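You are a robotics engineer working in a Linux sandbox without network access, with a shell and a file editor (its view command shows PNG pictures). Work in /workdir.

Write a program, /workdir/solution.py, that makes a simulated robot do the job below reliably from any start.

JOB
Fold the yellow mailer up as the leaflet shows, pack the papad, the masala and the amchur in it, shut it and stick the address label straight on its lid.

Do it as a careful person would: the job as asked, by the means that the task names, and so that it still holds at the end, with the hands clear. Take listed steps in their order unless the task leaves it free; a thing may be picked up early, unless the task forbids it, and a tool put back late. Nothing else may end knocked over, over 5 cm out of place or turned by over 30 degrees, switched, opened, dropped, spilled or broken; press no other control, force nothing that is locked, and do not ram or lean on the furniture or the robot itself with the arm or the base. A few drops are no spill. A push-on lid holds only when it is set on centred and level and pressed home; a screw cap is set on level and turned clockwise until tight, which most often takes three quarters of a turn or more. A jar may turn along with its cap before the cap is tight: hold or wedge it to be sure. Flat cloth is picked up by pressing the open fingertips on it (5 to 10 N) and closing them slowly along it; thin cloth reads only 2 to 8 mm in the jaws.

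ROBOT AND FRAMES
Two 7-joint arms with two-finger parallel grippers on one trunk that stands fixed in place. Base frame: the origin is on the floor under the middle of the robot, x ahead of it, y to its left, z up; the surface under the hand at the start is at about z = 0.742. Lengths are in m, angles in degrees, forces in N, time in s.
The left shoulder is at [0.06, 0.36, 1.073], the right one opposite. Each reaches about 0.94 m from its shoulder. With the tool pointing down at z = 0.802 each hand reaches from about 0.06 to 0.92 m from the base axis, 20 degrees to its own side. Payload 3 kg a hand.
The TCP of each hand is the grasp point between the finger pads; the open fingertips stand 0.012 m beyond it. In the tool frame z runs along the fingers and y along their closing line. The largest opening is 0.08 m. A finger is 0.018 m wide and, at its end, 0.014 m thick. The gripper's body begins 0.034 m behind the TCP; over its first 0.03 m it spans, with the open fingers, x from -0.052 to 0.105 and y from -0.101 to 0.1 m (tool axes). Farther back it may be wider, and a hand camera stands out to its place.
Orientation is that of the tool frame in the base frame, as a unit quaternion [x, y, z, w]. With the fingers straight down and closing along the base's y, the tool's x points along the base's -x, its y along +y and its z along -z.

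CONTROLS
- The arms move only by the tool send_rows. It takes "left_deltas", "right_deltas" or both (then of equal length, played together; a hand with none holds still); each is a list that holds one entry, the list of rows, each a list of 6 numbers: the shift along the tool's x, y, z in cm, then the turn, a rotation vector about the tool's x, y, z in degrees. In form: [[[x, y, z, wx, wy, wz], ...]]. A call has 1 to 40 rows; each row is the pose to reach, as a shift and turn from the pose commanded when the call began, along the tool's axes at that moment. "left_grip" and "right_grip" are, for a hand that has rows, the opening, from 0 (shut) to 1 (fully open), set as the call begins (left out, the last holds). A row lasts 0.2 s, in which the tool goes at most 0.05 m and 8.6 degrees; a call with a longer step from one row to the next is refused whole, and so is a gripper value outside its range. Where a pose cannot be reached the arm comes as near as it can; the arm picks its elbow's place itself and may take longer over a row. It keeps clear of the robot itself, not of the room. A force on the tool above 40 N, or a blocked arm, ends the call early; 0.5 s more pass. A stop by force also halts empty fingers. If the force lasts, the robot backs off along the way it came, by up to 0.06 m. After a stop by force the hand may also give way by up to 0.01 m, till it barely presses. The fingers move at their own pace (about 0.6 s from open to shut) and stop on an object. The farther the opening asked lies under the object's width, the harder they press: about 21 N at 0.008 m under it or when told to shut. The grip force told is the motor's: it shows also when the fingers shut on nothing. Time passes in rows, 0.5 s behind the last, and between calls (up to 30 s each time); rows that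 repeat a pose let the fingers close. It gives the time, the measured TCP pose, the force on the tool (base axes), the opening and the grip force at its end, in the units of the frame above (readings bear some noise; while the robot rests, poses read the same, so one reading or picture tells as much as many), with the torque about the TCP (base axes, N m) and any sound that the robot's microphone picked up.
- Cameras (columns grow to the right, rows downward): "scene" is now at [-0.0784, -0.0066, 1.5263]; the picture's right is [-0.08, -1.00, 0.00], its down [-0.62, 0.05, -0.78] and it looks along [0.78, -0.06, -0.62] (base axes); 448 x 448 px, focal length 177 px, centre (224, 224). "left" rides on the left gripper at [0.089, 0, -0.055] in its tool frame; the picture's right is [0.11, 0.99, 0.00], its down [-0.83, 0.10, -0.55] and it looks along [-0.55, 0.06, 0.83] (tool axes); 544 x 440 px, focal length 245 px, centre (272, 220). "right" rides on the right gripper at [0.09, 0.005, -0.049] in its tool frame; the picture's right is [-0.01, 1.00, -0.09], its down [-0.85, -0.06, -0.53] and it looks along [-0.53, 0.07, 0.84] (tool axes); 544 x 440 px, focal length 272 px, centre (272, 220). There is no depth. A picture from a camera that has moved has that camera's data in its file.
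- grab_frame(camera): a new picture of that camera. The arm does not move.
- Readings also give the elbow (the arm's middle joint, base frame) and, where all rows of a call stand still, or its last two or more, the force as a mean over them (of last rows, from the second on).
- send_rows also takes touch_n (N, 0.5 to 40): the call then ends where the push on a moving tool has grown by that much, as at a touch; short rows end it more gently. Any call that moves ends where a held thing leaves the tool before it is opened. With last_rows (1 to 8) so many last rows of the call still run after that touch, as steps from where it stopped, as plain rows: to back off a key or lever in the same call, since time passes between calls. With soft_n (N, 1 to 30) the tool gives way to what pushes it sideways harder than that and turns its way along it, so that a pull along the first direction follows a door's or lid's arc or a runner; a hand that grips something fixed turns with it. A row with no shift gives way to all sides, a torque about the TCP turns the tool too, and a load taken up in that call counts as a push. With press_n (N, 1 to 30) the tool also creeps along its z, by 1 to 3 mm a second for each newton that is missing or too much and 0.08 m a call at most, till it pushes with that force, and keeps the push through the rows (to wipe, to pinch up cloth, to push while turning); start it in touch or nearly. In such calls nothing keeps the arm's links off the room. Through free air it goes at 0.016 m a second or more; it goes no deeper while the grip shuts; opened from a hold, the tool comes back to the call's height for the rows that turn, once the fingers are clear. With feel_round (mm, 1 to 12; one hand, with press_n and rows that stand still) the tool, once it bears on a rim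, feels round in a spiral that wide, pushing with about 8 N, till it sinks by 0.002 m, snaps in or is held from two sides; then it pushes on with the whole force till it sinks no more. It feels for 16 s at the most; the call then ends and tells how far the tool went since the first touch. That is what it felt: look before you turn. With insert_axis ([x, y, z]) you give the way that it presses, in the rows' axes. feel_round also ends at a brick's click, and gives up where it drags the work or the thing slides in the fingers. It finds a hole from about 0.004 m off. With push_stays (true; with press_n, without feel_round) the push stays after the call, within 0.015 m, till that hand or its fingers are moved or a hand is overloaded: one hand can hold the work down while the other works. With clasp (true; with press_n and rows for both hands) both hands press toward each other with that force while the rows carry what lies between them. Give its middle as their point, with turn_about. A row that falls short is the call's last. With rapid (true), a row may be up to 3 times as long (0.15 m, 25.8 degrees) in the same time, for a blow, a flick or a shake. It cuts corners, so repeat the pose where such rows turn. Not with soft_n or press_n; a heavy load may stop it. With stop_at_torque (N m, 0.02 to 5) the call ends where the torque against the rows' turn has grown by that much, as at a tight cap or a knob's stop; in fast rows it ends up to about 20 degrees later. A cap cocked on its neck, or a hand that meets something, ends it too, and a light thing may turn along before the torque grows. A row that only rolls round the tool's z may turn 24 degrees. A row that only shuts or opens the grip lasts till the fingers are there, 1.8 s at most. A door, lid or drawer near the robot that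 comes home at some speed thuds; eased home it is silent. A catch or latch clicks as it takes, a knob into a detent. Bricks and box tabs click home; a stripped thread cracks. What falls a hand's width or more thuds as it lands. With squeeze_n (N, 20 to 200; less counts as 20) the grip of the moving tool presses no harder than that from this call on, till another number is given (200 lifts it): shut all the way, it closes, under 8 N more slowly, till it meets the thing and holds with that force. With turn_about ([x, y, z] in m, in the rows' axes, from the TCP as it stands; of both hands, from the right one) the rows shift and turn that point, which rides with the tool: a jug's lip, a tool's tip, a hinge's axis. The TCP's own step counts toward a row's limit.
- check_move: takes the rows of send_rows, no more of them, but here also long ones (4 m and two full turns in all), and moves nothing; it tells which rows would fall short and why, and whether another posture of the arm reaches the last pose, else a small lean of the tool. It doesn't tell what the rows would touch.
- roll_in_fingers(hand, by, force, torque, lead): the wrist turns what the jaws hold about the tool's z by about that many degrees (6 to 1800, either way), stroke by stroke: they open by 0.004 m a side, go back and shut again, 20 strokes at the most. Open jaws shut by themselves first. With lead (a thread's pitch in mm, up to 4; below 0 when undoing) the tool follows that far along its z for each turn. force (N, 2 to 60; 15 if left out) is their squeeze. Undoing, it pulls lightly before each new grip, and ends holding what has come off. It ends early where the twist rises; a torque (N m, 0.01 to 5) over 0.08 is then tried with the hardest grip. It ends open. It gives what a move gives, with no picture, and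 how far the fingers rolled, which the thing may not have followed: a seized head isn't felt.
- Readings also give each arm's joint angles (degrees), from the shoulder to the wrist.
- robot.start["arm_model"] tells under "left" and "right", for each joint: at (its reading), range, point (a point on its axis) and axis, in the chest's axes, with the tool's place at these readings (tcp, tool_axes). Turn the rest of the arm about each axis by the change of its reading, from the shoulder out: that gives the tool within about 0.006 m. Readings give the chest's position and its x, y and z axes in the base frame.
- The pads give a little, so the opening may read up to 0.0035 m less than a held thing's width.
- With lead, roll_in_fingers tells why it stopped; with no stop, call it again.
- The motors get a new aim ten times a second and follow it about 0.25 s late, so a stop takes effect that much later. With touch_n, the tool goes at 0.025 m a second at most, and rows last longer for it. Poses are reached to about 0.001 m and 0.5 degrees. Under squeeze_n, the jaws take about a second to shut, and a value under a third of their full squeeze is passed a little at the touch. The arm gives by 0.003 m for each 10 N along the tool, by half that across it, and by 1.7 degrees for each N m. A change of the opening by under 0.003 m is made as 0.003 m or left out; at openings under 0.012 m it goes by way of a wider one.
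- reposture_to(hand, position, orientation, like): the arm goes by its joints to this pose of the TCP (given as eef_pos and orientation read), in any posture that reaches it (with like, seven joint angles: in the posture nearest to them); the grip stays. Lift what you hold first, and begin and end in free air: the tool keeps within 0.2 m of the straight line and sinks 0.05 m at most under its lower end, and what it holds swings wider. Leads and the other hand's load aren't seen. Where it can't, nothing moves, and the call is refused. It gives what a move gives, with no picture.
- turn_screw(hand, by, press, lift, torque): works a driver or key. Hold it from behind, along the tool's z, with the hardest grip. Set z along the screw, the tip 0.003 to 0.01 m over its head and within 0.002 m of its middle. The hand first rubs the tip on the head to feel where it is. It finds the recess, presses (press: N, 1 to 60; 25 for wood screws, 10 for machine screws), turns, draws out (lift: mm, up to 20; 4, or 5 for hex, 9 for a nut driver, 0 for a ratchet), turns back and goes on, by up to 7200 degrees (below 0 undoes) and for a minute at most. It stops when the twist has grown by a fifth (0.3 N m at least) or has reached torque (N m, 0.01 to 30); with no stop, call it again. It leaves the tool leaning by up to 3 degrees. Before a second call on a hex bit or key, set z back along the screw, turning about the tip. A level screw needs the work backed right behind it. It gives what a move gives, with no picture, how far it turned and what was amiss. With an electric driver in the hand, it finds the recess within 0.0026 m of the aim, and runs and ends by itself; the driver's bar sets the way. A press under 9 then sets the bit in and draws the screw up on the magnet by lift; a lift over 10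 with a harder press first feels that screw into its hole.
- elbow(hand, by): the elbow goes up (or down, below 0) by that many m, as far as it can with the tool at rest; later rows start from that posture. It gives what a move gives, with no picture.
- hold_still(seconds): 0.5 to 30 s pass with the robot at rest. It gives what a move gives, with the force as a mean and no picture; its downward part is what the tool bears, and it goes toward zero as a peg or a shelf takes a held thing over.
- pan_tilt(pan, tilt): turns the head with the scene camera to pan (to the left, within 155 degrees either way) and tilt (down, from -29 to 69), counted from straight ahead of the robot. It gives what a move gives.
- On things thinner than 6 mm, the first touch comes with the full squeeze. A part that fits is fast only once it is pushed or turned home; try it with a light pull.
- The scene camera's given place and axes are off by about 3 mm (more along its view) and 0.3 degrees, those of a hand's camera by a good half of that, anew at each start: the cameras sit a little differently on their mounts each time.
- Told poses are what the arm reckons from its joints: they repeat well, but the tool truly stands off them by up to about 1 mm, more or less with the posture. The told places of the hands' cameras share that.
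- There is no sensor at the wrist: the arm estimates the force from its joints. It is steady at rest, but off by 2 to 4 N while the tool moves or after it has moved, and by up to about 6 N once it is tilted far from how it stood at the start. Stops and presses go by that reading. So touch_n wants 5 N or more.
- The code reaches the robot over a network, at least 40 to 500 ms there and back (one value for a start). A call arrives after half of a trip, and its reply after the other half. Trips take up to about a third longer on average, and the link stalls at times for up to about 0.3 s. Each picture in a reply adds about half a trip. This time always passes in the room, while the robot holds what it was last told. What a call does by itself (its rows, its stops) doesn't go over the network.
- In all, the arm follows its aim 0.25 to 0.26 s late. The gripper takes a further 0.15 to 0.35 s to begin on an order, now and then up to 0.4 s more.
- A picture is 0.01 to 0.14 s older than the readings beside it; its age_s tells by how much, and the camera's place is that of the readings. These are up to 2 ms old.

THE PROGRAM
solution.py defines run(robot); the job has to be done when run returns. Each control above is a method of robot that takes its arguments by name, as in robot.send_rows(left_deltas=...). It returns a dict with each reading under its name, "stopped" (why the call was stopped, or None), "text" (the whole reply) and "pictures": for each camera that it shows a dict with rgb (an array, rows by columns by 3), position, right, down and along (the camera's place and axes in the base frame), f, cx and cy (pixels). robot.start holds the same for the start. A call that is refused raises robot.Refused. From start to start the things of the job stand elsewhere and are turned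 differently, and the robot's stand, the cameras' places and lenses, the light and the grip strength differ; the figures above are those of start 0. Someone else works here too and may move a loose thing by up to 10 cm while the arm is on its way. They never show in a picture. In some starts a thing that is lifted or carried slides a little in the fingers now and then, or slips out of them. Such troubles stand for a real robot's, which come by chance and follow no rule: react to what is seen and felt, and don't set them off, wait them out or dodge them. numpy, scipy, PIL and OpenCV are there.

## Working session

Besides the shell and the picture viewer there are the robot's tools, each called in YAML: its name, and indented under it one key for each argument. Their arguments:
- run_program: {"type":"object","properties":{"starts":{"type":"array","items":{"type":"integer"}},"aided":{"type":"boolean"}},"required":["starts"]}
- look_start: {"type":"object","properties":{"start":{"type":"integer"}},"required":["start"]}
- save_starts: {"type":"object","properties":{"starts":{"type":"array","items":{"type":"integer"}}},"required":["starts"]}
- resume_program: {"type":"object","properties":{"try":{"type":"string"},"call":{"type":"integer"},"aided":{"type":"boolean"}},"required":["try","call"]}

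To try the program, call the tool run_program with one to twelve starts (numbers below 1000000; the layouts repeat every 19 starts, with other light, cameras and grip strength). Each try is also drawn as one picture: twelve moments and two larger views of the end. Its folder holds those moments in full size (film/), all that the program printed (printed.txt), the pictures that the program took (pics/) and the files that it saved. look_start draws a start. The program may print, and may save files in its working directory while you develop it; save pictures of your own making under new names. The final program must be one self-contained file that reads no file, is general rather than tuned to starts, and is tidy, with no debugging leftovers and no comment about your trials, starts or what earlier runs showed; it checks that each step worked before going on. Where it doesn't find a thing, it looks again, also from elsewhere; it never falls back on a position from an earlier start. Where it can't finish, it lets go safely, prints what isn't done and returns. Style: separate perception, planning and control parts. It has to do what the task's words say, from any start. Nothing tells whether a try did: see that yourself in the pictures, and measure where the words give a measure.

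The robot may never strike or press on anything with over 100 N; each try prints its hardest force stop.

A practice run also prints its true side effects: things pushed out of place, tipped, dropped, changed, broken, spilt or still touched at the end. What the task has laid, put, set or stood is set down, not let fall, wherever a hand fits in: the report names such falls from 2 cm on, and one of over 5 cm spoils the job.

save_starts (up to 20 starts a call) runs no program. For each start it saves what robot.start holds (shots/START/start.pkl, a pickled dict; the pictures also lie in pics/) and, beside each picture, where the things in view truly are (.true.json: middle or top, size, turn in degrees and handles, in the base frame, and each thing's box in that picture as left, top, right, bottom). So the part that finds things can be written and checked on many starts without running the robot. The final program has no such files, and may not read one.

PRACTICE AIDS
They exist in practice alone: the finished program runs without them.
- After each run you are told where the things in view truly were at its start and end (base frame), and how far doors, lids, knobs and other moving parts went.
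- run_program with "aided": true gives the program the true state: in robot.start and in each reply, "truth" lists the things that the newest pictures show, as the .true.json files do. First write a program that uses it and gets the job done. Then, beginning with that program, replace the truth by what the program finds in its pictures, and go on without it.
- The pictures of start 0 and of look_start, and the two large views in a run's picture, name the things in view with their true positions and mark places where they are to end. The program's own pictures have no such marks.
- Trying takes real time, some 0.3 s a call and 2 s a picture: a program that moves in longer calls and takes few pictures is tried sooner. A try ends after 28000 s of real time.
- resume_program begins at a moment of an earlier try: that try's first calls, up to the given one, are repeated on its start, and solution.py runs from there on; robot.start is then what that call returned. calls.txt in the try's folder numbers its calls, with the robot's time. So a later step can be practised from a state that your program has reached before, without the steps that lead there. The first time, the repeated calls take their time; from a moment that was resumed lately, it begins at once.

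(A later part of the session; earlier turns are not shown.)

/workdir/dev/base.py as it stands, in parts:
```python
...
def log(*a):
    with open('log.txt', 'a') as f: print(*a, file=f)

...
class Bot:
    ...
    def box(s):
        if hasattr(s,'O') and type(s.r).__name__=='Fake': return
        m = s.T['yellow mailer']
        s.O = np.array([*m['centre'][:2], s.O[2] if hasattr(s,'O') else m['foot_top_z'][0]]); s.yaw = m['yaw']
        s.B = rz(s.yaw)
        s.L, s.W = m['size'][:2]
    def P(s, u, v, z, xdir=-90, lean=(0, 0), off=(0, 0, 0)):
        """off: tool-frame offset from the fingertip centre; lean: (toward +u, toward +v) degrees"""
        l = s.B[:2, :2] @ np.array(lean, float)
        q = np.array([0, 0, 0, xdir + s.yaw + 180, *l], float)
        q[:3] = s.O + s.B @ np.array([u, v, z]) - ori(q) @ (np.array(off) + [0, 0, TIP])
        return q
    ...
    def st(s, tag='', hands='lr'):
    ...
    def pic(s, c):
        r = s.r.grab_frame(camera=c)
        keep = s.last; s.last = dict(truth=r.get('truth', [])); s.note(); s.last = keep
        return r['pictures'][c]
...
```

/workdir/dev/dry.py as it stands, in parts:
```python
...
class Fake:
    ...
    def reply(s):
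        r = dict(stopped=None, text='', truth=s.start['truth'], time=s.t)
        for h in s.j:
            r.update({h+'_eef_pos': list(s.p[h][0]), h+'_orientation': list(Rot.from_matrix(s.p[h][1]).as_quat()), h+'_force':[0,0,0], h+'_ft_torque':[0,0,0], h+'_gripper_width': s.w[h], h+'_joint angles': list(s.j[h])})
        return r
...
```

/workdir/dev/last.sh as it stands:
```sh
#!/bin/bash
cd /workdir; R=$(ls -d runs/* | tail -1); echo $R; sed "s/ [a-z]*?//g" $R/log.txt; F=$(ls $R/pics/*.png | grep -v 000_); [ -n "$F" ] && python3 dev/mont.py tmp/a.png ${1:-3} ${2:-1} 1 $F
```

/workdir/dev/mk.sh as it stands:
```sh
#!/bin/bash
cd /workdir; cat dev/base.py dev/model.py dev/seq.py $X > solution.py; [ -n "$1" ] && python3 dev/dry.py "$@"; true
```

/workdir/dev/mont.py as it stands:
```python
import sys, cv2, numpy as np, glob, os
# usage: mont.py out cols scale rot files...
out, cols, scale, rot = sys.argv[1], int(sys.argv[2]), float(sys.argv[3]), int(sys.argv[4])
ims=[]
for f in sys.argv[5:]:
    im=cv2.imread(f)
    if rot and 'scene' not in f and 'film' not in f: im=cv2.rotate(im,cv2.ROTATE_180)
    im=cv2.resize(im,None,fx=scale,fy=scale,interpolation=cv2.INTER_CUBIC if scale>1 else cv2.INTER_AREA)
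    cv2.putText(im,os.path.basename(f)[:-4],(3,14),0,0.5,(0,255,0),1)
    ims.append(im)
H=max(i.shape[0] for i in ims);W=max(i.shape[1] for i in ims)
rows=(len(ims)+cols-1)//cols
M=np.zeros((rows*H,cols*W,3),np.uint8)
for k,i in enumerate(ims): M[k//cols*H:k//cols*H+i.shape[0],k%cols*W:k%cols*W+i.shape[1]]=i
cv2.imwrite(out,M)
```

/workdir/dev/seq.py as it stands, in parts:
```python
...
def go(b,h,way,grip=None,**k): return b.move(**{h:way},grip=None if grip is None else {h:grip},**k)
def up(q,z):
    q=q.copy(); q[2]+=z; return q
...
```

resume_program:
  try: "runs/036_start3"
  call: 102
  aided: true

```text
start 3: the program ran to its end; ended at 318 s after 12 calls; force stops 0; side effects: parcel right back ear is still touched; parcel left side is still touched; parcel left inner is still touched; picture: runs/040_start3/film.png
truly, at the start (base frame, m): yellow mailer middle [0.543, 0.049, 0.739], turned -89.0 degrees; papad middle [0.458, 0.416, 0.747], turned 4.0 degrees; yellow mailer inside top [0.547, 0.049, 0.74], turned -89.0 degrees; masala middle [0.639, 0.458, 0.747], turned 0.0 degrees; amchur middle [0.612, 0.359, 0.747], turned 178.0 degrees; address label middle [0.703, -0.347, 0.813], turned -51.0 degrees; yellow mailer right inner wall middle [0.546, -0.129, 0.739], turned to -0.0 degrees (shut 90.0, open 0.0); yellow mailer right wall top middle [0.546, -0.098, 0.739], turned to -0.0 degrees (shut 90.0, open 0.0); yellow mailer right outer wall middle [0.545, -0.067, 0.739], turned to -0.0 degrees (shut 90.0, open 0.0); yellow mailer right back ear middle [0.624, -0.058, 0.739], turned to 0.0 degrees (shut 90.0, open 0.0); yellow mailer right front ear middle [0.466, -0.06, 0.739], turned to -0.0 degrees (shut 90.0, open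 0.0); yellow mailer right lid wing middle [0.705, -0.046, 0.739], turned to 0.0 degrees (shut 90.0, open 0.0); yellow mailer back wall middle [0.624, 0.05, 0.739], turned to -0.0 degrees (shut 90.0, open 0.0); yellow mailer front wall middle [0.463, 0.048, 0.739], turned to 0.0 degrees (shut 90.0, open 0.0); yellow mailer lid middle [0.703, 0.052, 0.739], turned to -0.0 degrees (shut 90.0, open 0.0); label feeder middle [0.738, -0.319, 0.775], turned -51.0 degrees
truly, at the end (base frame, m): yellow mailer middle [0.548, 0.013, 0.743], turned -86.0 degrees; papad middle [0.458, 0.416, 0.747], turned 4.0 degrees; yellow mailer inside top [0.552, 0.013, 0.745], turned -86.0 degrees; masala middle [0.639, 0.458, 0.747], turned 0.0 degrees; amchur middle [0.612, 0.359, 0.747], turned 178.0 degrees; yellow mailer left front ear middle [0.51, 0.095, 0.776], turned to 89.3 degrees (shut 90.0, open 0.0); yellow mailer left inner wall middle [0.543, 0.086, 0.782], turned to 114.9 degrees (shut 90.0, open 0.0); yellow mailer left outer wall middle [0.542, 0.101, 0.775], turned to 89.0 degrees (shut 90.0, open 0.0); yellow mailer left wall top middle [0.542, 0.097, 0.805], turned to 44.9 degrees (shut 90.0, open 0.0); yellow mailer right wall top middle [0.558, -0.134, 0.739], turned to 0.0 degrees (shut 90.0, open 0.0); yellow mailer right inner wall middle [0.56, -0.164, 0.739], turned to 0.1 degrees (shut 90.0, open 0.0); yellow mailer right outer wall middle [0.556, -0.103, 0.739], turned to 2.6 degrees (shut 90.0, open 0.0); yellow mailer right back ear middle [0.585, -0.077, 0.765], turned to 73.5 degrees (shut 90.0, open 0.0); yellow mailer right front ear middle [0.521, -0.079, 0.768], turned to 79.4 degrees (shut 90.0, open 0.0); yellow mailer front wall middle [0.493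, 0.008, 0.771], turned to 84.2 degrees (shut 90.0, open 0.0); yellow mailer right lid wing middle [0.605, -0.085, 0.846], turned to 0.0 degrees (shut 90.0, open 0.0)
truly, parts that move: yellow mailer right inner wall turns from 90 (shut) to 0 (open) degrees: -0 at the start, -0 to 0.1 on the way, 0.1 at the end; yellow mailer right wall top turns from 90 (shut) to 0 (open) degrees: -0 at the start, -0.1 to -0 on the way, 0 at the end; yellow mailer right outer wall turns from 90 (shut) to 0 (open) degrees: -0 at the start, -0 to 2.6 on the way, 2.6 at the end; yellow mailer right back ear turns from 90 (shut) to 0 (open) degrees: 0 at the start, 0 to 77.5 on the way, 73.5 at the end; yellow mailer right front ear turns from 90 (shut) to 0 (open) degrees: -0 at the start, -0 to 80.5 on the way, 79.4 at the end; yellow mailer right lid wing turns from 90 (shut) to 0 (open) degrees: 0 at the start, 0 to 0 on the way, 0 at the end; yellow mailer back wall turns from 90 (shut) to 0 (open) degrees: -0 at the start, -0 to 74.4 on the way, 74.4 at the end; yellow mailer front wall turns from 90 (shut) to 0 (open) degrees: 0 at the start, 0 to 88.1 on the way, 84.2 at the end
```

```bash
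cd /workdir && dev/last.sh 2>/dev/null
```

```text
runs/040_start3
[1] over l:-76.1,-22.9,24.7 F1.5,0.7,3.3 w29 r:143.0,14.4,42.7 F1.0,-0.2,5.0 w80 M-1,0,1 y0 t0 | f=86 lfe=90 li=123 lo=90 lt=27 rbe=76 rfe=79
   back 75.0 True
[2] ear l:-76.3,-23.4,24.5 F0.3,-0.1,2.4 w27 r:142.9,10.7,41.7 F-0.7,2.5,12.5 w80 M-0,-1,1 y0 t0 | f=86 lfe=90 li=125 lo=90 lt=27 rbe=78 rfe=79
   back 75.0 True
[3] ear l:-76.3,-22.9,23.7 F2.0,1.2,1.6 w29 r:143.9,3.8,32.7 F0.4,-1.3,3.2 w80 M-1,1,1 y1 t0 | f=85 lfe=89 li=128 lo=89 lt=22 rbe=76 rfe=78
   back 90.0 True
[4] w0.022 z0.018 l:-81.7,-21.8,17.3 F-0.4,0.2,4.2 w21 M-3,1,1 y0 t0 | f=85 lfe=90 li=132 lo=90 lt=31 rbe=75 rfe=78
   back 90.6 True
[5] w0.022 z0.013 l:-81.6,-21.5,17.1 F-4.1,-3.8,16.3 w20 M-3,1,1 y0 t0 | f=85 lfe=90 li=130 lo=90 lt=33 rbe=75 rfe=79
   back 90.6 True
[6] w0.022 z0.009 l:-81.6,-21.4,17.0 F-3.9,-4.8,24.5 w21 M-3,1,1 y0 t0 | f=85 lfe=90 li=130 lo=90 lt=33 rbe=75 rfe=79
   back 90.6 True
[7] w0.022 z0.006 l:-81.5,-21.2,17.0 F-4.9,-6.2,29.3 w21 M-3,1,1 y0 t0 | f=85 lfe=90 li=130 lo=90 lt=34 rbe=75 rfe=79
   back 90.6 True
[8] w0.016 z0.006 l:-83.4,-20.8,16.5 F-2.3,-4.4,29.2 w17 M-3,1,1 y0 t0 | f=85 lfe=90 li=126 lo=90 lt=42 rbe=75 rfe=79
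   back 90.6 True
STOP in row 4 (left hand): the held thing left the tool; the commanded pose is now the measured one
[9] w0.0125 z0.006 l:-86.0,-20.1,15.5 F-1.9,-0.2,4.3 w11 M-2,1,1 y0 t0 | f=85 lfe=90 li=120 lo=90 lt=58 rbe=76 rfe=79
   back 90.6 True
[10] w0 z0.006 l:-86.3,-20.4,15.4 F-5.0,-3.1,23.9 w9 M-2,1,1 y0 t0 | f=84 lfe=90 li=122 lo=90 lt=58 rbe=77 rfe=80
   back 90.6 True
[11] open l:-86.0,-19.2,16.2 F-0.2,-0.2,4.0 w24 M-5,1,1 y0 t0 | f=84 lfe=89 li=116 lo=90 lt=49 rbe=75 rfe=80
[12] up l:-86.7,-22.2,25.5 F0.1,0.2,-0.1 w24 M-10,1,5 y0 t3 | f=84 lfe=89 li=115 lo=89 lt=45 rbe=74 rfe=79 ro=3
```

```bash
cd /workdir && cat > dev/x.py <<'E'
def run(robot):
    b = Bot(robot); b.box(); b.H=0.056; b.O[2]=0.7377; P=b.P; h='left'; s=-1; a0=b.L/2
    b.A={'front':85,'back':78,'lid':4,'back ear+':77,'front ear+':79,'outer-':None}
    for w,z,du,l in ((0,0.022,0,0),(0.0125,0.022,0,0),(0.0125,0.016,0,0),(0.0125,0.011,0.001,0),(0.0125,0.006,0.002,0),(0.0125,0.005,0.002,2),(0.0125,0.004,0.002,4),(0.0125,0.003,0.002,4)):
        q=b.P(s*(a0-0.0028-du),-0.022,z+0.047,-90,(-s*l,0),(0,0,-0.047))
        for _ in range(2):
            if not go(b,h,q,w/0.08,step=0.002,hold=3)['stopped']: break
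        b.st(f'w{w} z{z} l{l}',h[0])
    go(b,h,b.cmd[h],0.4,hold=2); b.st('open',h[0])
E
X=dev/x.py dev/mk.sh 3 runs/036_start3 102
```

```text
time 16 calls 9
```

resume_program:
  try: "runs/040_start3"
  call: 105
  aided: true

```text
start 3: the program ran to its end; ended at 316 s after 9 calls; force stops 0; side effects: parcel right front ear is still touched; parcel right back ear is still touched; parcel left inner is still touched; parcel left roll is still touched; picture: runs/041_start3/film.png
truly, at the start (base frame, m): yellow mailer middle [0.543, 0.049, 0.739], turned -89.0 degrees; papad middle [0.458, 0.416, 0.747], turned 4.0 degrees; yellow mailer inside top [0.547, 0.049, 0.74], turned -89.0 degrees; masala middle [0.639, 0.458, 0.747], turned 0.0 degrees; amchur middle [0.612, 0.359, 0.747], turned 178.0 degrees; address label middle [0.703, -0.347, 0.813], turned -51.0 degrees; yellow mailer right inner wall middle [0.546, -0.129, 0.739], turned to -0.0 degrees (shut 90.0, open 0.0); yellow mailer right wall top middle [0.546, -0.098, 0.739], turned to -0.0 degrees (shut 90.0, open 0.0); yellow mailer right outer wall middle [0.545, -0.067, 0.739], turned to -0.0 degrees (shut 90.0, open 0.0); yellow mailer right back ear middle [0.624, -0.058, 0.739], turned to 0.0 degrees (shut 90.0, open 0.0); yellow mailer right front ear middle [0.466, -0.06, 0.739], turned to -0.0 degrees (shut 90.0, open 0.0); yellow mailer right lid wing middle [0.705, -0.046, 0.739], turned to 0.0 degrees (shut 90.0, open 0.0); yellow mailer back wall middle [0.624, 0.05, 0.739], turned to -0.0 degrees (shut 90.0, open 0.0); yellow mailer front wall middle [0.463, 0.048, 0.739], turned to 0.0 degrees (shut 90.0, open 0.0); yellow mailer lid middle [0.703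, 0.052, 0.739], turned to -0.0 degrees (shut 90.0, open 0.0); label feeder middle [0.738, -0.319, 0.775], turned -51.0 degrees
truly, at the end (base frame, m): yellow mailer middle [0.549, 0.005, 0.739], turned -85.0 degrees; papad middle [0.458, 0.416, 0.747], turned 4.0 degrees; yellow mailer inside top [0.553, 0.005, 0.74], turned -85.0 degrees; masala middle [0.639, 0.458, 0.747], turned 0.0 degrees; amchur middle [0.612, 0.359, 0.747], turned 178.0 degrees; yellow mailer left front ear middle [0.509, 0.087, 0.768], turned to 89.3 degrees (shut 90.0, open 0.0); yellow mailer left outer wall middle [0.541, 0.093, 0.767], turned to 89.0 degrees (shut 90.0, open 0.0); yellow mailer left inner wall middle [0.543, 0.081, 0.772], turned to 106.5 degrees (shut 90.0, open 0.0); yellow mailer left wall top middle [0.542, 0.091, 0.797], turned to 58.3 degrees (shut 90.0, open 0.0); yellow mailer right wall top middle [0.561, -0.142, 0.739], turned to -0.1 degrees (shut 90.0, open 0.0); yellow mailer right inner wall middle [0.563, -0.173, 0.739], turned to 0.1 degrees (shut 90.0, open 0.0); yellow mailer right outer wall middle [0.558, -0.111, 0.739], turned to 0.2 degrees (shut 90.0, open 0.0); yellow mailer right front ear middle [0.523, -0.086, 0.768], turned to 80.9 degrees (shut 90.0, open 0.0); yellow mailer right back ear middle [0.587, -0.083, 0.766], turned to 77.3 degrees (shut 90.0, open 0.0); yellow mailer front wall middle [0.493, 0.0, 0.766], turned to 83.1 degrees (shut 90.0, open 0.0); yellow mailer right lid wing middle [0.607, -0.088, 0.846], turned to 0.0 degrees (shut 90.0, open 0.0)
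truly, parts that move: yellow mailer right inner wall turns from 90 (shut) to 0 (open) degrees: -0 at the start, -0 to 0.1 on the way, 0.1 at the end; yellow mailer right wall top turns from 90 (shut) to 0 (open) degrees: -0 at the start, -0.1 to -0 on the way, -0.1 at the end; yellow mailer right outer wall turns from 90 (shut) to 0 (open) degrees: -0 at the start, -0 to 0.2 on the way, 0.2 at the end; yellow mailer right back ear turns from 90 (shut) to 0 (open) degrees: 0 at the start, 0 to 77.5 on the way, 77.3 at the end; yellow mailer right front ear turns from 90 (shut) to 0 (open) degrees: -0 at the start, -0 to 80.9 on the way, 80.9 at the end; yellow mailer right lid wing turns from 90 (shut) to 0 (open) degrees: 0 at the start, 0 to 0 on the way, 0 at the end; yellow mailer back wall turns from 90 (shut) to 0 (open) degrees: -0 at the start, -0 to 74.4 on the way, 74.4 at the end; yellow mailer front wall turns from 90 (shut) to 0 (open) degrees: 0 at the start, 0 to 88.1 on the way, 83.1 at the end
```

```bash
cd /workdir && dev/last.sh 2>/dev/null
```

```text
runs/041_start3
[1] w0 z0.022 l0 l:-85.8,-22.3,22.7 F2.6,0.6,2.2 w9 M-1,0,1 y0 t0 | f=85 lfe=90 li=123 lo=90 lt=56 rbe=75 rfe=77
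[2] w0.0125 z0.022 l0 l:-86.0,-22.5,21.4 F-1.1,0.3,-0.1 w12 M-3,0,1 y0 t0 | f=84 lfe=90 li=124 lo=90 lt=49 rbe=76 rfe=79
[3] w0.0125 z0.016 l0 l:-86.1,-21.8,18.6 F-2.2,-1.0,5.8 w12 M-3,0,1 y0 t0 | f=84 lfe=90 li=122 lo=90 lt=52 rbe=76 rfe=79
[4] w0.0125 z0.011 l0 l:-85.1,-21.1,15.8 F-5.0,-1.4,10.6 w12 M-2,0,1 y0 t0 | f=84 lfe=90 li=122 lo=90 lt=54 rbe=77 rfe=80
[5] w0.0125 z0.006 l0 l:-84.7,-20.8,15.4 F-8.2,-5.0,21.0 w12 M-2,0,1 y0 t0 | f=84 lfe=90 li=117 lo=90 lt=58 rbe=77 rfe=80
[6] w0.0125 z0.005 l2 l:-85.2,-20.7,14.3 F-5.3,-4.0,20.1 w12 M-2,0,1 y0 t0 | f=84 lfe=90 li=108 lo=90 lt=69 rbe=77 rfe=81
[7] w0.0125 z0.004 l4 l:-85.8,-20.7,14.1 F-4.4,-4.4,22.2 w12 M-2,0,1 y0 t0 | f=84 lfe=90 li=108 lo=90 lt=70 rbe=77 rfe=81
[8] w0.0125 z0.003 l4 l:-85.7,-20.6,14.1 F-7.1,-5.8,25.3 w12 M-2,0,1 y0 t0 | f=84 lfe=90 li=108 lo=90 lt=70 rbe=77 rfe=81
[9] open l:-85.2,-21.1,15.5 F0.1,0.1,1.5 w32 M-1,0,1 y0 t0 | f=83 lfe=89 li=106 lo=89 lt=58 rbe=77 rfe=81
```

```bash
cd /workdir && cat > dev/x.py <<'E'
def run(robot):
    b = Bot(robot); b.box(); b.H=0.056; b.O[2]=0.7377; P=b.P; h='left'; s=-1; a0=b.L/2
    b.A={'front':85,'back':78,'lid':4,'back ear+':77,'front ear+':79,'outer-':None}
    for w,z,du,l in ((0,0.022,0,0),(0.0125,0.022,0,0),(0.0125,0.011,0,0),(0.0125,0.005,0.001,2),(0.0125,0.004,0.002,4),(0.0125,0.004,0.003,6),(0.0125,0.004,0.004,8),(0.0125,0.003,0.005,10),(0.0125,0.002,0.006,12)):
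        q=b.P(s*(a0-0.0028-du),-0.022,z+0.047,-90,(-s*l,0),(0,0,-0.047))
        for _ in range(2):
            if not go(b,h,q,w/0.08,step=0.002,turn=1,hold=3)['stopped']: break
        b.st(f'w{w} z{z} l{l}',h[0])
    go(b,h,b.cmd[h],0.5,hold=2); b.st('open',h[0])
    go(b,h,up(b.cmd[h],0.06)); b.st('open',h[0]); b.pic('left'); b.pic('right')
E
X=dev/x.py dev/mk.sh 3 runs/036_start3 102
```

```text
time 21 calls 11
```

resume_program:
  try: "runs/040_start3"
  call: 105
  aided: true

```text
start 3: the program ran to its end; ended at 323 s after 13 calls; force stops 0; side effects: parcel left side is still touched; parcel left inner is still touched; picture: runs/042_start3/film.png
truly, at the start (base frame, m): yellow mailer middle [0.543, 0.049, 0.739], turned -89.0 degrees; papad middle [0.458, 0.416, 0.747], turned 4.0 degrees; yellow mailer inside top [0.547, 0.049, 0.74], turned -89.0 degrees; masala middle [0.639, 0.458, 0.747], turned 0.0 degrees; amchur middle [0.612, 0.359, 0.747], turned 178.0 degrees; address label middle [0.703, -0.347, 0.813], turned -51.0 degrees; yellow mailer right inner wall middle [0.546, -0.129, 0.739], turned to -0.0 degrees (shut 90.0, open 0.0); yellow mailer right wall top middle [0.546, -0.098, 0.739], turned to -0.0 degrees (shut 90.0, open 0.0); yellow mailer right outer wall middle [0.545, -0.067, 0.739], turned to -0.0 degrees (shut 90.0, open 0.0); yellow mailer right back ear middle [0.624, -0.058, 0.739], turned to 0.0 degrees (shut 90.0, open 0.0); yellow mailer right front ear middle [0.466, -0.06, 0.739], turned to -0.0 degrees (shut 90.0, open 0.0); yellow mailer right lid wing middle [0.705, -0.046, 0.739], turned to 0.0 degrees (shut 90.0, open 0.0); yellow mailer back wall middle [0.624, 0.05, 0.739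], turned to -0.0 degrees (shut 90.0, open 0.0); yellow mailer front wall middle [0.463, 0.048, 0.739], turned to 0.0 degrees (shut 90.0, open 0.0); yellow mailer lid middle [0.703, 0.052, 0.739], turned to -0.0 degrees (shut 90.0, open 0.0); label feeder middle [0.738, -0.319, 0.775], turned -51.0 degrees
truly, at the end (base frame, m): yellow mailer middle [0.542, 0.021, 0.758], turned -86.0 degrees; papad middle [0.458, 0.416, 0.747], turned 4.0 degrees; yellow mailer inside top [0.547, 0.021, 0.759], turned -86.0 degrees; masala middle [0.639, 0.458, 0.747], turned 0.0 degrees; amchur middle [0.612, 0.359, 0.747], turned 178.0 degrees; yellow mailer left front ear middle [0.507, 0.1, 0.799], turned to 88.7 degrees (shut 90.0, open 0.0); yellow mailer left inner wall middle [0.543, 0.086, 0.805], turned to 93.8 degrees (shut 90.0, open 0.0); yellow mailer left wall top middle [0.543, 0.105, 0.824], turned to 47.2 degrees (shut 90.0, open 0.0); yellow mailer left outer wall middle [0.539, 0.108, 0.795], turned to 85.8 degrees (shut 90.0, open 0.0); yellow mailer right inner wall middle [0.557, -0.156, 0.746], turned to 0.7 degrees (shut 90.0, open 0.0); yellow mailer right wall top middle [0.554, -0.126, 0.746], turned to 0.9 degrees (shut 90.0, open 0.0); yellow mailer right outer wall middle [0.552, -0.095, 0.748], turned to 2.6 degrees (shut 90.0, open 0.0); yellow mailer right back ear middle [0.587, -0.07, 0.773], turned to 70.6 degrees (shut 90.0, open 0.0); yellow mailer right front ear middle [0.52, -0.073, 0.782], turned to 78.8 degrees (shut 90.0, open 0.0); yellow mailer front wall middle [0.491, 0.014, 0.792], turned to 83.7 degrees (shut 90.0, open 0.0); yellow mailer back wall middle [0.601, 0.024, 0.779], turned to 83.7 degrees (shut 90.0, open 0.0)
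truly, parts that move: yellow mailer right inner wall turns from 90 (shut) to 0 (open) degrees: -0 at the start, -0 to 0.7 on the way, 0.7 at the end; yellow mailer right wall top turns from 90 (shut) to 0 (open) degrees: -0 at the start, -0.1 to 0.9 on the way, 0.9 at the end; yellow mailer right outer wall turns from 90 (shut) to 0 (open) degrees: -0 at the start, -0 to 2.6 on the way, 2.6 at the end; yellow mailer right back ear turns from 90 (shut) to 0 (open) degrees: 0 at the start, 0 to 77.5 on the way, 70.6 at the end; yellow mailer right front ear turns from 90 (shut) to 0 (open) degrees: -0 at the start, -0 to 79.4 on the way, 78.8 at the end; yellow mailer right lid wing turns from 90 (shut) to 0 (open) degrees: 0 at the start, 0 to 0 on the way, 0 at the end; yellow mailer back wall turns from 90 (shut) to 0 (open) degrees: -0 at the start, -0 to 83.7 on the way, 83.7 at the end; yellow mailer front wall turns from 90 (shut) to 0 (open) degrees: 0 at the start, 0 to 88.1 on the way, 83.7 at the end
```

```bash
cd /workdir && dev/last.sh 2 1.3 2>/dev/null
```

```text
runs/042_start3
[1] w0 z0.022 l0 l:-86.0,-22.1,23.0 F2.8,0.1,2.8 w9 M-1,0,1 y0 t0 | f=85 lfe=90 li=122 lo=90 lt=57 rbe=74 rfe=76
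[2] w0.0125 z0.022 l0 l:-86.4,-22.3,23.1 F-0.5,0.9,0.2 w10 M-2,0,1 y0 t0 | f=85 lfe=90 li=125 lo=91 lt=51 rbe=74 rfe=79
[3] w0.0125 z0.011 l0 l:-85.1,-21.6,15.6 F-1.2,-2.3,10.6 w13 M-2,-1,1 y0 t0 | f=84 lfe=90 li=118 lo=90 lt=57 rbe=74 rfe=79
[4] w0.0125 z0.005 l2 l:-85.1,-21.5,14.2 F-3.6,-3.0,20.3 w13 M-2,-1,1 y0 t0 | f=84 lfe=90 li=106 lo=90 lt=69 rbe=74 rfe=78
[5] w0.0125 z0.004 l4 l:-85.4,-21.3,14.2 F-5.7,-4.4,23.3 w13 M-2,-1,1 y0 t0 | f=84 lfe=91 li=106 lo=90 lt=69 rbe=74 rfe=79
[6] w0.0125 z0.004 l6 l:-85.8,-21.2,14.2 F-3.4,-4.5,22.4 w14 M-2,-1,1 y0 t0 | f=84 lfe=91 li=106 lo=90 lt=69 rbe=74 rfe=78
[7] w0.0125 z0.004 l8 l:-86.6,-21.1,14.1 F-4.5,-4.3,23.8 w14 M-2,0,1 y0 t0 | f=84 lfe=90 li=107 lo=90 lt=70 rbe=74 rfe=78
[8] w0.0125 z0.003 l10 l:-86.9,-21.0,14.1 F-3.7,-5.1,24.1 w14 M-2,0,1 y0 t0 | f=84 lfe=91 li=108 lo=90 lt=70 rbe=74 rfe=79
[9] w0.0125 z0.002 l12 l:-87.3,-20.9,14.0 F-4.9,-5.2,25.6 w14 M-2,0,1 y0 t0 | f=84 lfe=91 li=108 lo=90 lt=69 rbe=74 rfe=79
[10] open l:-86.8,-21.5,14.9 F1.2,-1.0,1.5 w41 M-1,-1,1 y0 t0 | f=84 lfe=89 li=105 lo=89 lt=59 rbe=75 rfe=79
[11] open l:-89.3,-22.3,62.7 F-0.2,-0.4,0.1 w40 M-18,-5,20 y-1 t9 | f=84 lfe=89 li=94 lo=86 lt=47 rbe=71 rfe=79 ro=3
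```

```bash
cd /workdir && cat > dev/x.py <<'E'
def run(robot):
    b = Bot(robot); b.box(); b.H=0.056; b.O[2]=0.7377; P=b.P; h='left'; s=-1; a0=b.L/2
    b.A={'front':85,'back':78,'lid':4,'back ear+':77,'front ear+':79,'outer-':None}
    for w,z,du,l in ((0,0.022,0,0),(0.0135,0.022,0,0),(0.0135,0.011,0,0),(0.0135,0.005,0,2),(0.0135,0.005,0,4),(0.0135,0.005,0,6),(0.0135,0.004,0,8),(0.0135,0.003,0,10),(0.0135,0.002,0.001,12),(0.0135,0.001,0.002,14)):
        q=b.P(s*(a0-0.0028-du),-0.022,z+0.047,-90,(-s*l,0),(0,0,-0.047))
        for _ in range(2):
            if not go(b,h,q,w/0.08,step=0.002,turn=1,hold=3)['stopped']: break
        b.st(f'w{w} z{z} l{l}',h[0]); log('   ',[b.T['left '+k]['now'] for k in ('outer wall','wall top','inner wall')],b.last['left_finger_force'])
    go(b,h,b.cmd[h],0.6,hold=2); b.st('open',h[0])
    go(b,h,up(b.cmd[h],0.06)); b.st('open',h[0]); b.pic('left'); b.pic('right')
E
X=dev/x.py dev/mk.sh 3 runs/036_start3 102
```

```text
Traceback (most recent call last):
  File "/workdir/dev/dry.py", line 57, in <module>
    r=Fake(int(sys.argv[1]),raw); m.run(r); print('time',round(r.t), 'calls', r.n)
                                  ~~~~~^^^
  File "/workdir/solution.py", line 334, in run
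    b.st(f'w{w} z{z} l{l}',h[0]); log('   ',[b.T['left '+k]['now'] for k in ('outer wall','wall top','inner wall')],b.last['left_finger_force'])
                                                                                                                    ~~~~~~^^^^^^^^^^^^^^^^^^^^^
KeyError: 'left_finger_force'
```

resume_program:
  try: "runs/040_start3"
  call: 105
  aided: true

```text
start 3: the program ran to its end; ended at 326 s after 15 calls; force stops 1, the hardest at 40 N; side effects: parcel right front ear is still touched; parcel right back ear is still touched; picture: runs/043_start3/film.png
truly, at the start (base frame, m): yellow mailer middle [0.543, 0.049, 0.739], turned -89.0 degrees; papad middle [0.458, 0.416, 0.747], turned 4.0 degrees; yellow mailer inside top [0.547, 0.049, 0.74], turned -89.0 degrees; masala middle [0.639, 0.458, 0.747], turned 0.0 degrees; amchur middle [0.612, 0.359, 0.747], turned 178.0 degrees; address label middle [0.703, -0.347, 0.813], turned -51.0 degrees; yellow mailer right inner wall middle [0.546, -0.129, 0.739], turned to -0.0 degrees (shut 90.0, open 0.0); yellow mailer right wall top middle [0.546, -0.098, 0.739], turned to -0.0 degrees (shut 90.0, open 0.0); yellow mailer right outer wall middle [0.545, -0.067, 0.739], turned to -0.0 degrees (shut 90.0, open 0.0); yellow mailer right back ear middle [0.624, -0.058, 0.739], turned to 0.0 degrees (shut 90.0, open 0.0); yellow mailer right front ear middle [0.466, -0.06, 0.739], turned to -0.0 degrees (shut 90.0, open 0.0); yellow mailer right lid wing middle [0.705, -0.046, 0.739], turned to 0.0 degrees (shut 90.0, open 0.0); yellow mailer back wall middle [0.624, 0.05, 0.739], turned to -0.0 degrees (shut 90.0, open 0.0); yellow mailer front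 wall middle [0.463, 0.048, 0.739], turned to 0.0 degrees (shut 90.0, open 0.0); yellow mailer lid middle [0.703, 0.052, 0.739], turned to -0.0 degrees (shut 90.0, open 0.0); label feeder middle [0.738, -0.319, 0.775], turned -51.0 degrees
truly, at the end (base frame, m): yellow mailer middle [0.549, 0.011, 0.739], turned -86.0 degrees; papad middle [0.458, 0.416, 0.747], turned 4.0 degrees; yellow mailer inside top [0.553, 0.012, 0.74], turned -86.0 degrees; masala middle [0.639, 0.458, 0.747], turned 0.0 degrees; amchur middle [0.612, 0.359, 0.747], turned 178.0 degrees; yellow mailer left wall top middle [0.543, 0.097, 0.795], turned to 85.0 degrees (shut 90.0, open 0.0); yellow mailer right wall top middle [0.558, -0.136, 0.739], turned to -0.1 degrees (shut 90.0, open 0.0); yellow mailer left front ear middle [0.513, 0.095, 0.766], turned to 89.4 degrees (shut 90.0, open 0.0); yellow mailer right inner wall middle [0.56, -0.166, 0.739], turned to 0.1 degrees (shut 90.0, open 0.0); yellow mailer left inner wall middle [0.543, 0.093, 0.768], turned to 94.3 degrees (shut 90.0, open 0.0); yellow mailer left outer wall middle [0.543, 0.1, 0.767], turned to 89.5 degrees (shut 90.0, open 0.0); yellow mailer right outer wall middle [0.556, -0.105, 0.739], turned to 0.2 degrees (shut 90.0, open 0.0); yellow mailer right back ear middle [0.586, -0.079, 0.765], turned to 71.2 degrees (shut 90.0, open 0.0); yellow mailer right front ear middle [0.523, -0.082, 0.766], turned to 74.2 degrees (shut 90.0, open 0.0); yellow mailer left lid wing middle [0.592, 0.112, 0.846], turned to 1.4 degrees (shut 90.0, open 0.0); yellow mailer right lid wing middle [0.605, -0.082, 0.846], turned to 0.0 degrees (shut 90.0, open 0.0)
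truly, parts that move: yellow mailer right inner wall turns from 90 (shut) to 0 (open) degrees: -0 at the start, -0 to 0.1 on the way, 0.1 at the end; yellow mailer right wall top turns from 90 (shut) to 0 (open) degrees: -0 at the start, -0.1 to -0 on the way, -0.1 at the end; yellow mailer right outer wall turns from 90 (shut) to 0 (open) degrees: -0 at the start, -0 to 0.2 on the way, 0.2 at the end; yellow mailer right back ear turns from 90 (shut) to 0 (open) degrees: 0 at the start, 0 to 77.5 on the way, 71.2 at the end; yellow mailer right front ear turns from 90 (shut) to 0 (open) degrees: -0 at the start, -0 to 79.4 on the way, 74.2 at the end; yellow mailer right lid wing turns from 90 (shut) to 0 (open) degrees: 0 at the start, 0 to 0 on the way, 0 at the end; yellow mailer back wall turns from 90 (shut) to 0 (open) degrees: -0 at the start, -0 to 74.4 on the way, 74.4 at the end; yellow mailer front wall turns from 90 (shut) to 0 (open) degrees: 0 at the start, 0 to 88.1 on the way, 87.3 at the end
```

```bash
cd /workdir && dev/last.sh 2 1.3 2>/dev/null
```

```text
runs/043_start3
[1] w0 z0.022 l0 l:-85.8,-22.3,22.7 F2.6,0.6,2.2 w9 M-1,0,1 y0 t0 | f=85 lfe=90 li=123 lo=90 lt=56 rbe=75 rfe=77
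    [90.5, 56.2, 122.9] 31.9
[2] w0.0135 z0.022 l0 l:-85.9,-22.3,21.5 F-0.5,0.4,-0.7 w13 M-3,0,1 y0 t0 | f=84 lfe=90 li=124 lo=90 lt=49 rbe=76 rfe=79
    [90.5, 48.6, 124.1] 5.2
[3] w0.0135 z0.011 l0 l:-86.1,-21.3,15.7 F-2.4,-0.7,11.4 w13 M-3,0,1 y0 t0 | f=84 lfe=90 li=122 lo=90 lt=52 rbe=76 rfe=79
    [90.4, 52.0, 122.3] 4.3
[4] w0.0135 z0.005 l2 l:-86.3,-21.0,14.2 F-3.6,-3.5,20.3 w13 M-3,0,1 y0 t0 | f=84 lfe=90 li=106 lo=90 lt=70 rbe=77 rfe=79
    [89.8, 70.4, 106.1] 5.1
[5] w0.0135 z0.005 l4 l:-86.5,-20.9,14.2 F-2.5,-4.4,20.2 w13 M-3,0,1 y0 t0 | f=84 lfe=90 li=107 lo=90 lt=70 rbe=76 rfe=79
    [90.5, 69.5, 107.0] 3.8
[6] w0.0135 z0.005 l6 l:-86.9,-20.8,14.2 F0.7,-2.8,18.3 w13 M-3,0,1 y0 t0 | f=84 lfe=90 li=107 lo=90 lt=70 rbe=76 rfe=79
    [90.4, 69.5, 107.0] 6.3
[7] w0.0135 z0.004 l8 l:-87.7,-20.7,14.2 F3.1,-2.3,21.6 w13 M-3,0,1 y0 t0 | f=84 lfe=90 li=108 lo=90 lt=70 rbe=76 rfe=79
    [90.4, 69.6, 108.1] 5.7
[8] w0.0135 z0.003 l10 l:-88.2,-20.6,14.2 F5.3,-3.4,23.2 w13 M-3,0,1 y0 t0 | f=84 lfe=90 li=109 lo=90 lt=70 rbe=76 rfe=79
    [90.4, 69.5, 108.7] 5.5
[9] w0.0135 z0.002 l12 l:-88.7,-20.6,14.1 F3.9,-2.0,23.7 w13 M-3,0,1 y0 t0 | f=84 lfe=90 li=109 lo=90 lt=69 rbe=76 rfe=79
    [90.4, 69.4, 109.3] 6.7
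STOP in row 3 (left hand): the force on the tool passed its limit at 40 N (the readings are from after the stop); the commanded pose is now the mea
  ## heard click
[11] w0.0135 z0.001 l14 l:-90.3,-20.1,12.3 F3.5,-4.2,21.6 w13 M-3,0,1 y0 t0 | f=84 lfe=90 li=95 lo=90 lt=86 rbe=76 rfe=78
    [90.4, 85.9, 94.6] 7.2
[12] open l:-90.8,-20.3,12.3 F0.7,0.1,-0.3 w48 M-7,1,1 y-1 t0 | f=87 lfe=89 li=94 lo=90 lt=85 rbe=72 rfe=75
[13] open l:-94.8,-21.2,62.7 F0.2,-1.4,0.4 w48 M-7,1,1 y-1 t0 | lfe=89 li=94 lo=90 lt=85 rbe=71 rfe=74
```

```bash
cd /workdir && sed -i "s/h+'_gripper_width': s.w\[h\],/h+'_gripper_width': s.w[h], h+'_finger_force': 0,/" dev/dry.py && cat > dev/x.py <<'E'
def run(robot):
    b = Bot(robot); b.box(); b.H=0.056; b.O[2]=0.7377; P=b.P; h='left'; s=-1; a0=b.L/2
    b.A={'front':85,'back':78,'lid':4,'back ear+':77,'front ear+':79,'outer-':None}
    for w,z,du,l in ((0,0.022,0,0),(0.0135,0.022,0,0),(0.0135,0.012,0,0),(0.0135,0.012,0,7),(0.0135,0.008,0,7),(0.0135,0.003,0,7),(0.0135,0.012,0,7),(0.0135,0.012,0,10),(0.0135,0.003,0,10)):
        q=b.P(s*(a0-0.0028-du),-0.022,z+0.047,-90,(-s*l,0),(0,0,-0.047))
        for _ in range(2):
            if not go(b,h,q,w/0.08,step=0.002,turn=2,hold=3)['stopped']: break
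        b.st(f'w{w} z{z} l{l}',h[0]); log('   ',[b.T['left '+k]['now'] for k in ('outer wall','wall top','inner wall')],b.last['left_finger_force'])
        if 'heard' in b.last: break
    go(b,h,b.cmd[h],0.6,hold=2); b.st('open',h[0])
E
X=dev/x.py dev/mk.sh 3 runs/036_start3 102
```

```text
time 21 calls 10
```

resume_program:
  try: "runs/040_start3"
  call: 105
  aided: true

```text
start 3: the program ran to its end; ended at 314 s after 7 calls; force stops 0; side effects: parcel right front ear is still touched; parcel right back ear is still touched; picture: runs/044_start3/film.png
truly, at the start (base frame, m): yellow mailer middle [0.543, 0.049, 0.739], turned -89.0 degrees; papad middle [0.458, 0.416, 0.747], turned 4.0 degrees; yellow mailer inside top [0.547, 0.049, 0.74], turned -89.0 degrees; masala middle [0.639, 0.458, 0.747], turned 0.0 degrees; amchur middle [0.612, 0.359, 0.747], turned 178.0 degrees; address label middle [0.703, -0.347, 0.813], turned -51.0 degrees; yellow mailer right inner wall middle [0.546, -0.129, 0.739], turned to -0.0 degrees (shut 90.0, open 0.0); yellow mailer right wall top middle [0.546, -0.098, 0.739], turned to -0.0 degrees (shut 90.0, open 0.0); yellow mailer right outer wall middle [0.545, -0.067, 0.739], turned to -0.0 degrees (shut 90.0, open 0.0); yellow mailer right back ear middle [0.624, -0.058, 0.739], turned to 0.0 degrees (shut 90.0, open 0.0); yellow mailer right front ear middle [0.466, -0.06, 0.739], turned to -0.0 degrees (shut 90.0, open 0.0); yellow mailer right lid wing middle [0.705, -0.046, 0.739], turned to 0.0 degrees (shut 90.0, open 0.0); yellow mailer back wall middle [0.624, 0.05, 0.739], turned to -0.0 degrees (shut 90.0, open 0.0); yellow mailer front wall middle [0.463, 0.048, 0.739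], turned to 0.0 degrees (shut 90.0, open 0.0); yellow mailer lid middle [0.703, 0.052, 0.739], turned to -0.0 degrees (shut 90.0, open 0.0); label feeder middle [0.738, -0.319, 0.775], turned -51.0 degrees
truly, at the end (base frame, m): yellow mailer middle [0.549, 0.01, 0.739], turned -86.0 degrees; papad middle [0.458, 0.416, 0.747], turned 4.0 degrees; masala middle [0.639, 0.458, 0.747], turned 0.0 degrees; amchur middle [0.612, 0.359, 0.747], turned 178.0 degrees; yellow mailer left front ear middle [0.511, 0.093, 0.767], turned to 89.4 degrees (shut 90.0, open 0.0); yellow mailer left inner wall middle [0.543, 0.092, 0.769], turned to 96.9 degrees (shut 90.0, open 0.0); yellow mailer left outer wall middle [0.543, 0.099, 0.767], turned to 89.5 degrees (shut 90.0, open 0.0); yellow mailer left wall top middle [0.543, 0.096, 0.795], turned to 82.3 degrees (shut 90.0, open 0.0); yellow mailer right wall top middle [0.559, -0.137, 0.739], turned to -0.1 degrees (shut 90.0, open 0.0); yellow mailer right inner wall middle [0.562, -0.167, 0.739], turned to 0.1 degrees (shut 90.0, open 0.0); yellow mailer right outer wall middle [0.557, -0.106, 0.739], turned to 0.3 degrees (shut 90.0, open 0.0); yellow mailer right back ear middle [0.586, -0.079, 0.765], turned to 73.1 degrees (shut 90.0, open 0.0); yellow mailer right front ear middle [0.523, -0.082, 0.767], turned to 75.9 degrees (shut 90.0, open 0.0); yellow mailer front wall middle [0.495, 0.006, 0.766], turned to 86.7 degrees (shut 90.0, open 0.0); yellow mailer right lid wing middle [0.606, -0.083, 0.846], turned to 0.0 degrees (shut 90.0, open 0.0); yellow mailer back wall middle [0.602, 0.014, 0.767], turned to 89.8 degrees (shut 90.0, open 0.0)
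truly, parts that move: yellow mailer right inner wall turns from 90 (shut) to 0 (open) degrees: -0 at the start, -0 to 0.1 on the way, 0.1 at the end; yellow mailer right wall top turns from 90 (shut) to 0 (open) degrees: -0 at the start, -0.1 to -0 on the way, -0.1 at the end; yellow mailer right outer wall turns from 90 (shut) to 0 (open) degrees: -0 at the start, -0 to 0.3 on the way, 0.3 at the end; yellow mailer right back ear turns from 90 (shut) to 0 (open) degrees: 0 at the start, 0 to 77.5 on the way, 73.1 at the end; yellow mailer right front ear turns from 90 (shut) to 0 (open) degrees: -0 at the start, -0 to 79.4 on the way, 75.9 at the end; yellow mailer right lid wing turns from 90 (shut) to 0 (open) degrees: 0 at the start, 0 to 0 on the way, 0 at the end; yellow mailer back wall turns from 90 (shut) to 0 (open) degrees: -0 at the start, -0 to 89.8 on the way, 89.8 at the end; yellow mailer front wall turns from 90 (shut) to 0 (open) degrees: 0 at the start, 0 to 88.1 on the way, 86.7 at the end
```

```bash
cd /workdir && dev/last.sh 2 1.3 2>/dev/null
```

```text
runs/044_start3
[1] w0 z0.022 l0 l:-85.8,-22.3,22.7 F2.6,0.6,2.2 w9 M-1,0,1 y0 t0 | f=85 lfe=90 li=123 lo=90 lt=56 rbe=75 rfe=77
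    [90.5, 56.2, 122.9] 31.9
[2] w0.0135 z0.022 l0 l:-85.9,-22.3,21.5 F-0.6,0.6,-0.7 w13 M-3,0,1 y0 t0 | f=84 lfe=90 li=124 lo=90 lt=49 rbe=76 rfe=79
    [90.5, 48.6, 124.1] 5.2
[3] w0.0135 z0.012 l0 l:-86.0,-21.3,15.7 F-2.2,-0.0,9.2 w12 M-3,0,1 y0 t0 | f=84 lfe=90 li=122 lo=90 lt=52 rbe=76 rfe=79
    [90.4, 51.8, 122.5] 4.2
[4] w0.0135 z0.012 l7 l:-89.8,-21.3,15.4 F1.8,-1.3,5.5 w12 M-4,0,1 y0 t0 | f=84 lfe=90 li=120 lo=90 lt=59 rbe=76 rfe=79
    [90.5, 59.2, 119.9] 1.2
[5] w0.0135 z0.008 l7 l:-89.8,-21.4,14.2 F1.0,-0.3,10.7 w12 M-4,0,1 y0 t0 | f=84 lfe=90 li=110 lo=90 lt=70 rbe=76 rfe=79
    [89.9, 69.7, 109.8] 1.2
  ## heard click
[6] w0.0135 z0.003 l7 l:-89.6,-20.9,12.9 F-1.5,-3.2,20.7 w13 M-4,0,1 y0 t0 | f=85 lfe=89 li=96 lo=90 lt=83 rbe=76 rfe=78
    [89.5, 83.1, 96.2] 4.5
[7] open l:-89.7,-21.0,13.0 F1.6,0.8,0.3 w48 M-6,1,1 y-1 t0 | f=87 lfe=89 li=97 lo=90 lt=82 rbe=73 rfe=76
```

resume_program:
  try: "runs/036_start3"
  call: 102
  aided: true

```text
start 3: the program ran to its end; ended at 318 s after 12 calls; force stops 0; side effects: parcel front is still touched; parcel left inner is still touched; parcel left roll is still touched; picture: runs/045_start3/film.png
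truly, at the start (base frame, m): yellow mailer middle [0.543, 0.049, 0.739], turned -89.0 degrees; papad middle [0.458, 0.416, 0.747], turned 4.0 degrees; yellow mailer inside top [0.547, 0.049, 0.74], turned -89.0 degrees; masala middle [0.639, 0.458, 0.747], turned 0.0 degrees; amchur middle [0.612, 0.359, 0.747], turned 178.0 degrees; address label middle [0.703, -0.347, 0.813], turned -51.0 degrees; yellow mailer right inner wall middle [0.546, -0.129, 0.739], turned to -0.0 degrees (shut 90.0, open 0.0); yellow mailer right wall top middle [0.546, -0.098, 0.739], turned to -0.0 degrees (shut 90.0, open 0.0); yellow mailer right outer wall middle [0.545, -0.067, 0.739], turned to -0.0 degrees (shut 90.0, open 0.0); yellow mailer right back ear middle [0.624, -0.058, 0.739], turned to 0.0 degrees (shut 90.0, open 0.0); yellow mailer right front ear middle [0.466, -0.06, 0.739], turned to -0.0 degrees (shut 90.0, open 0.0); yellow mailer right lid wing middle [0.705, -0.046, 0.739], turned to 0.0 degrees (shut 90.0, open 0.0); yellow mailer back wall middle [0.624, 0.05, 0.739], turned to -0.0 degrees (shut 90.0, open 0.0); yellow mailer front wall middle [0.463, 0.048, 0.739], turned to 0.0 degrees (shut 90.0, open 0.0); yellow mailer lid middle [0.703, 0.052, 0.739], turned to -0.0 degrees (shut 90.0, open 0.0); label feeder middle [0.738, -0.319, 0.775], turned -51.0 degrees
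truly, at the end (base frame, m): yellow mailer middle [0.547, 0.01, 0.739], turned -86.0 degrees; papad middle [0.458, 0.416, 0.747], turned 4.0 degrees; masala middle [0.639, 0.458, 0.747], turned 0.0 degrees; amchur middle [0.612, 0.359, 0.747], turned 178.0 degrees; yellow mailer left front ear middle [0.509, 0.092, 0.767], turned to 89.3 degrees (shut 90.0, open 0.0); yellow mailer left outer wall middle [0.54, 0.098, 0.767], turned to 88.9 degrees (shut 90.0, open 0.0); yellow mailer left inner wall middle [0.542, 0.083, 0.774], turned to 107.8 degrees (shut 90.0, open 0.0); yellow mailer right front ear middle [0.522, -0.082, 0.766], turned to 79.3 degrees (shut 90.0, open 0.0); yellow mailer left wall top middle [0.541, 0.096, 0.797], turned to 50.4 degrees (shut 90.0, open 0.0); yellow mailer right outer wall middle [0.556, -0.107, 0.739], turned to 0.2 degrees (shut 90.0, open 0.0); yellow mailer right back ear middle [0.589, -0.078, 0.769], turned to 76.9 degrees (shut 90.0, open 0.0); yellow mailer right wall top middle [0.558, -0.138, 0.739], turned to -0.1 degrees (shut 90.0, open 0.0); yellow mailer front wall middle [0.493, 0.006, 0.766], turned to 87.1 degrees (shut 90.0, open 0.0); yellow mailer right inner wall middle [0.56, -0.168, 0.739], turned to 0.1 degrees (shut 90.0, open 0.0); yellow mailer right lid wing middle [0.621, -0.082, 0.845], turned to 0.0 degrees (shut 90.0, open 0.0); yellow mailer back wall middle [0.604, 0.014, 0.767], turned to 80.5 degrees (shut 90.0, open 0.0)
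truly, parts that move: yellow mailer right inner wall turns from 90 (shut) to 0 (open) degrees: -0 at the start, -0 to 0.1 on the way, 0.1 at the end; yellow mailer right wall top turns from 90 (shut) to 0 (open) degrees: -0 at the start, -0.1 to -0 on the way, -0.1 at the end; yellow mailer right outer wall turns from 90 (shut) to 0 (open) degrees: -0 at the start, -0 to 0.3 on the way, 0.2 at the end; yellow mailer right back ear turns from 90 (shut) to 0 (open) degrees: 0 at the start, 0 to 77 on the way, 76.9 at the end; yellow mailer right front ear turns from 90 (shut) to 0 (open) degrees: -0 at the start, -0 to 79.4 on the way, 79.3 at the end; yellow mailer right lid wing turns from 90 (shut) to 0 (open) degrees: 0 at the start, 0 to 0 on the way, 0 at the end; yellow mailer back wall turns from 90 (shut) to 0 (open) degrees: -0 at the start, -0 to 80.5 on the way, 80.5 at the end; yellow mailer front wall turns from 90 (shut) to 0 (open) degrees: 0 at the start, 0 to 88.1 on the way, 87.1 at the end
```

```bash
cd /workdir && dev/last.sh 2 1.3 2>/dev/null
```

```text
runs/045_start3
[1] w0 z0.022 l0 l:-84.2,-22.7,23.1 F4.5,-3.5,5.9 w9 M0,0,1 y0 t0 | f=88 lfe=90 li=124 lo=91 lt=53 rbe=77 rfe=79
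    [90.6, 53.1, 124.5] 42.8
[2] w0.0135 z0.022 l0 l:-82.3,-22.8,24.3 F4.7,1.0,0.8 w15 M-1,0,1 y0 t0 | f=88 lfe=90 li=122 lo=90 lt=46 rbe=77 rfe=79
    [90.3, 46.0, 122.3] 11.7
[3] w0.0135 z0.012 l0 l:-82.6,-21.1,16.2 F7.9,2.5,9.3 w15 M-1,0,1 y0 t0 | b=77 f=87 lfe=90 li=124 lo=90 lt=46 rbe=77 rfe=79
    [90.3, 46.2, 123.7] 10.1
STOP in row 7 (left hand): the held thing left the tool; the commanded pose is now the measured one
[5] w0.0135 z0.012 l7 l:-89.7,-21.5,15.5 F2.0,-0.7,9.7 w15 M-6,-1,1 y0 t0 | f=87 lfe=90 li=123 lo=90 lt=52 rbe=77 rfe=79
    [90.5, 51.5, 122.9] 11.0
[6] w0.0135 z0.008 l7 l:-89.8,-21.5,15.4 F0.8,-0.7,18.3 w15 M-6,-1,1 y0 t0 | f=87 lfe=90 li=122 lo=90 lt=53 rbe=77 rfe=79
    [90.4, 52.6, 122.2] 10.3
[7] w0.0135 z0.003 l7 l:-89.8,-21.2,15.3 F-2.7,-4.5,30.3 w15 M-6,-1,1 y0 t0 | f=87 lfe=90 li=121 lo=90 lt=54 rbe=77 rfe=79
    [90.4, 54.0, 121.1] 10.3
[8] w0.0135 z0.012 l7 l:-90.1,-21.2,15.3 F2.7,2.0,9.1 w14 M-6,-1,1 y0 t0 | f=87 lfe=90 li=121 lo=90 lt=55 rbe=77 rfe=79
    [90.4, 54.7, 121.2] 8.3
STOP in row 3 (left hand): the held thing left the tool; the commanded pose is now the measured one
[10] w0.0135 z0.012 l10 l:-92.1,-21.2,15.2 F3.9,-0.7,6.4 w13 M-7,-1,1 y0 t0 | f=87 lfe=90 li=120 lo=90 lt=58 rbe=77 rfe=79
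    [90.4, 57.9, 120.3] 3.6
[11] w0.0135 z0.003 l10 l:-91.9,-21.1,14.9 F-1.3,-4.9,25.2 w14 M-7,-1,1 y0 t0 | f=87 lfe=90 li=117 lo=90 lt=61 rbe=77 rfe=79
    [90.3, 61.2, 117.2] 5.4
[12] open l:-91.6,-21.1,15.5 F2.2,1.1,1.1 w48 M-7,-1,1 y0 t0 | f=87 lfe=89 li=108 lo=89 lt=50 rbe=77 rfe=79
```

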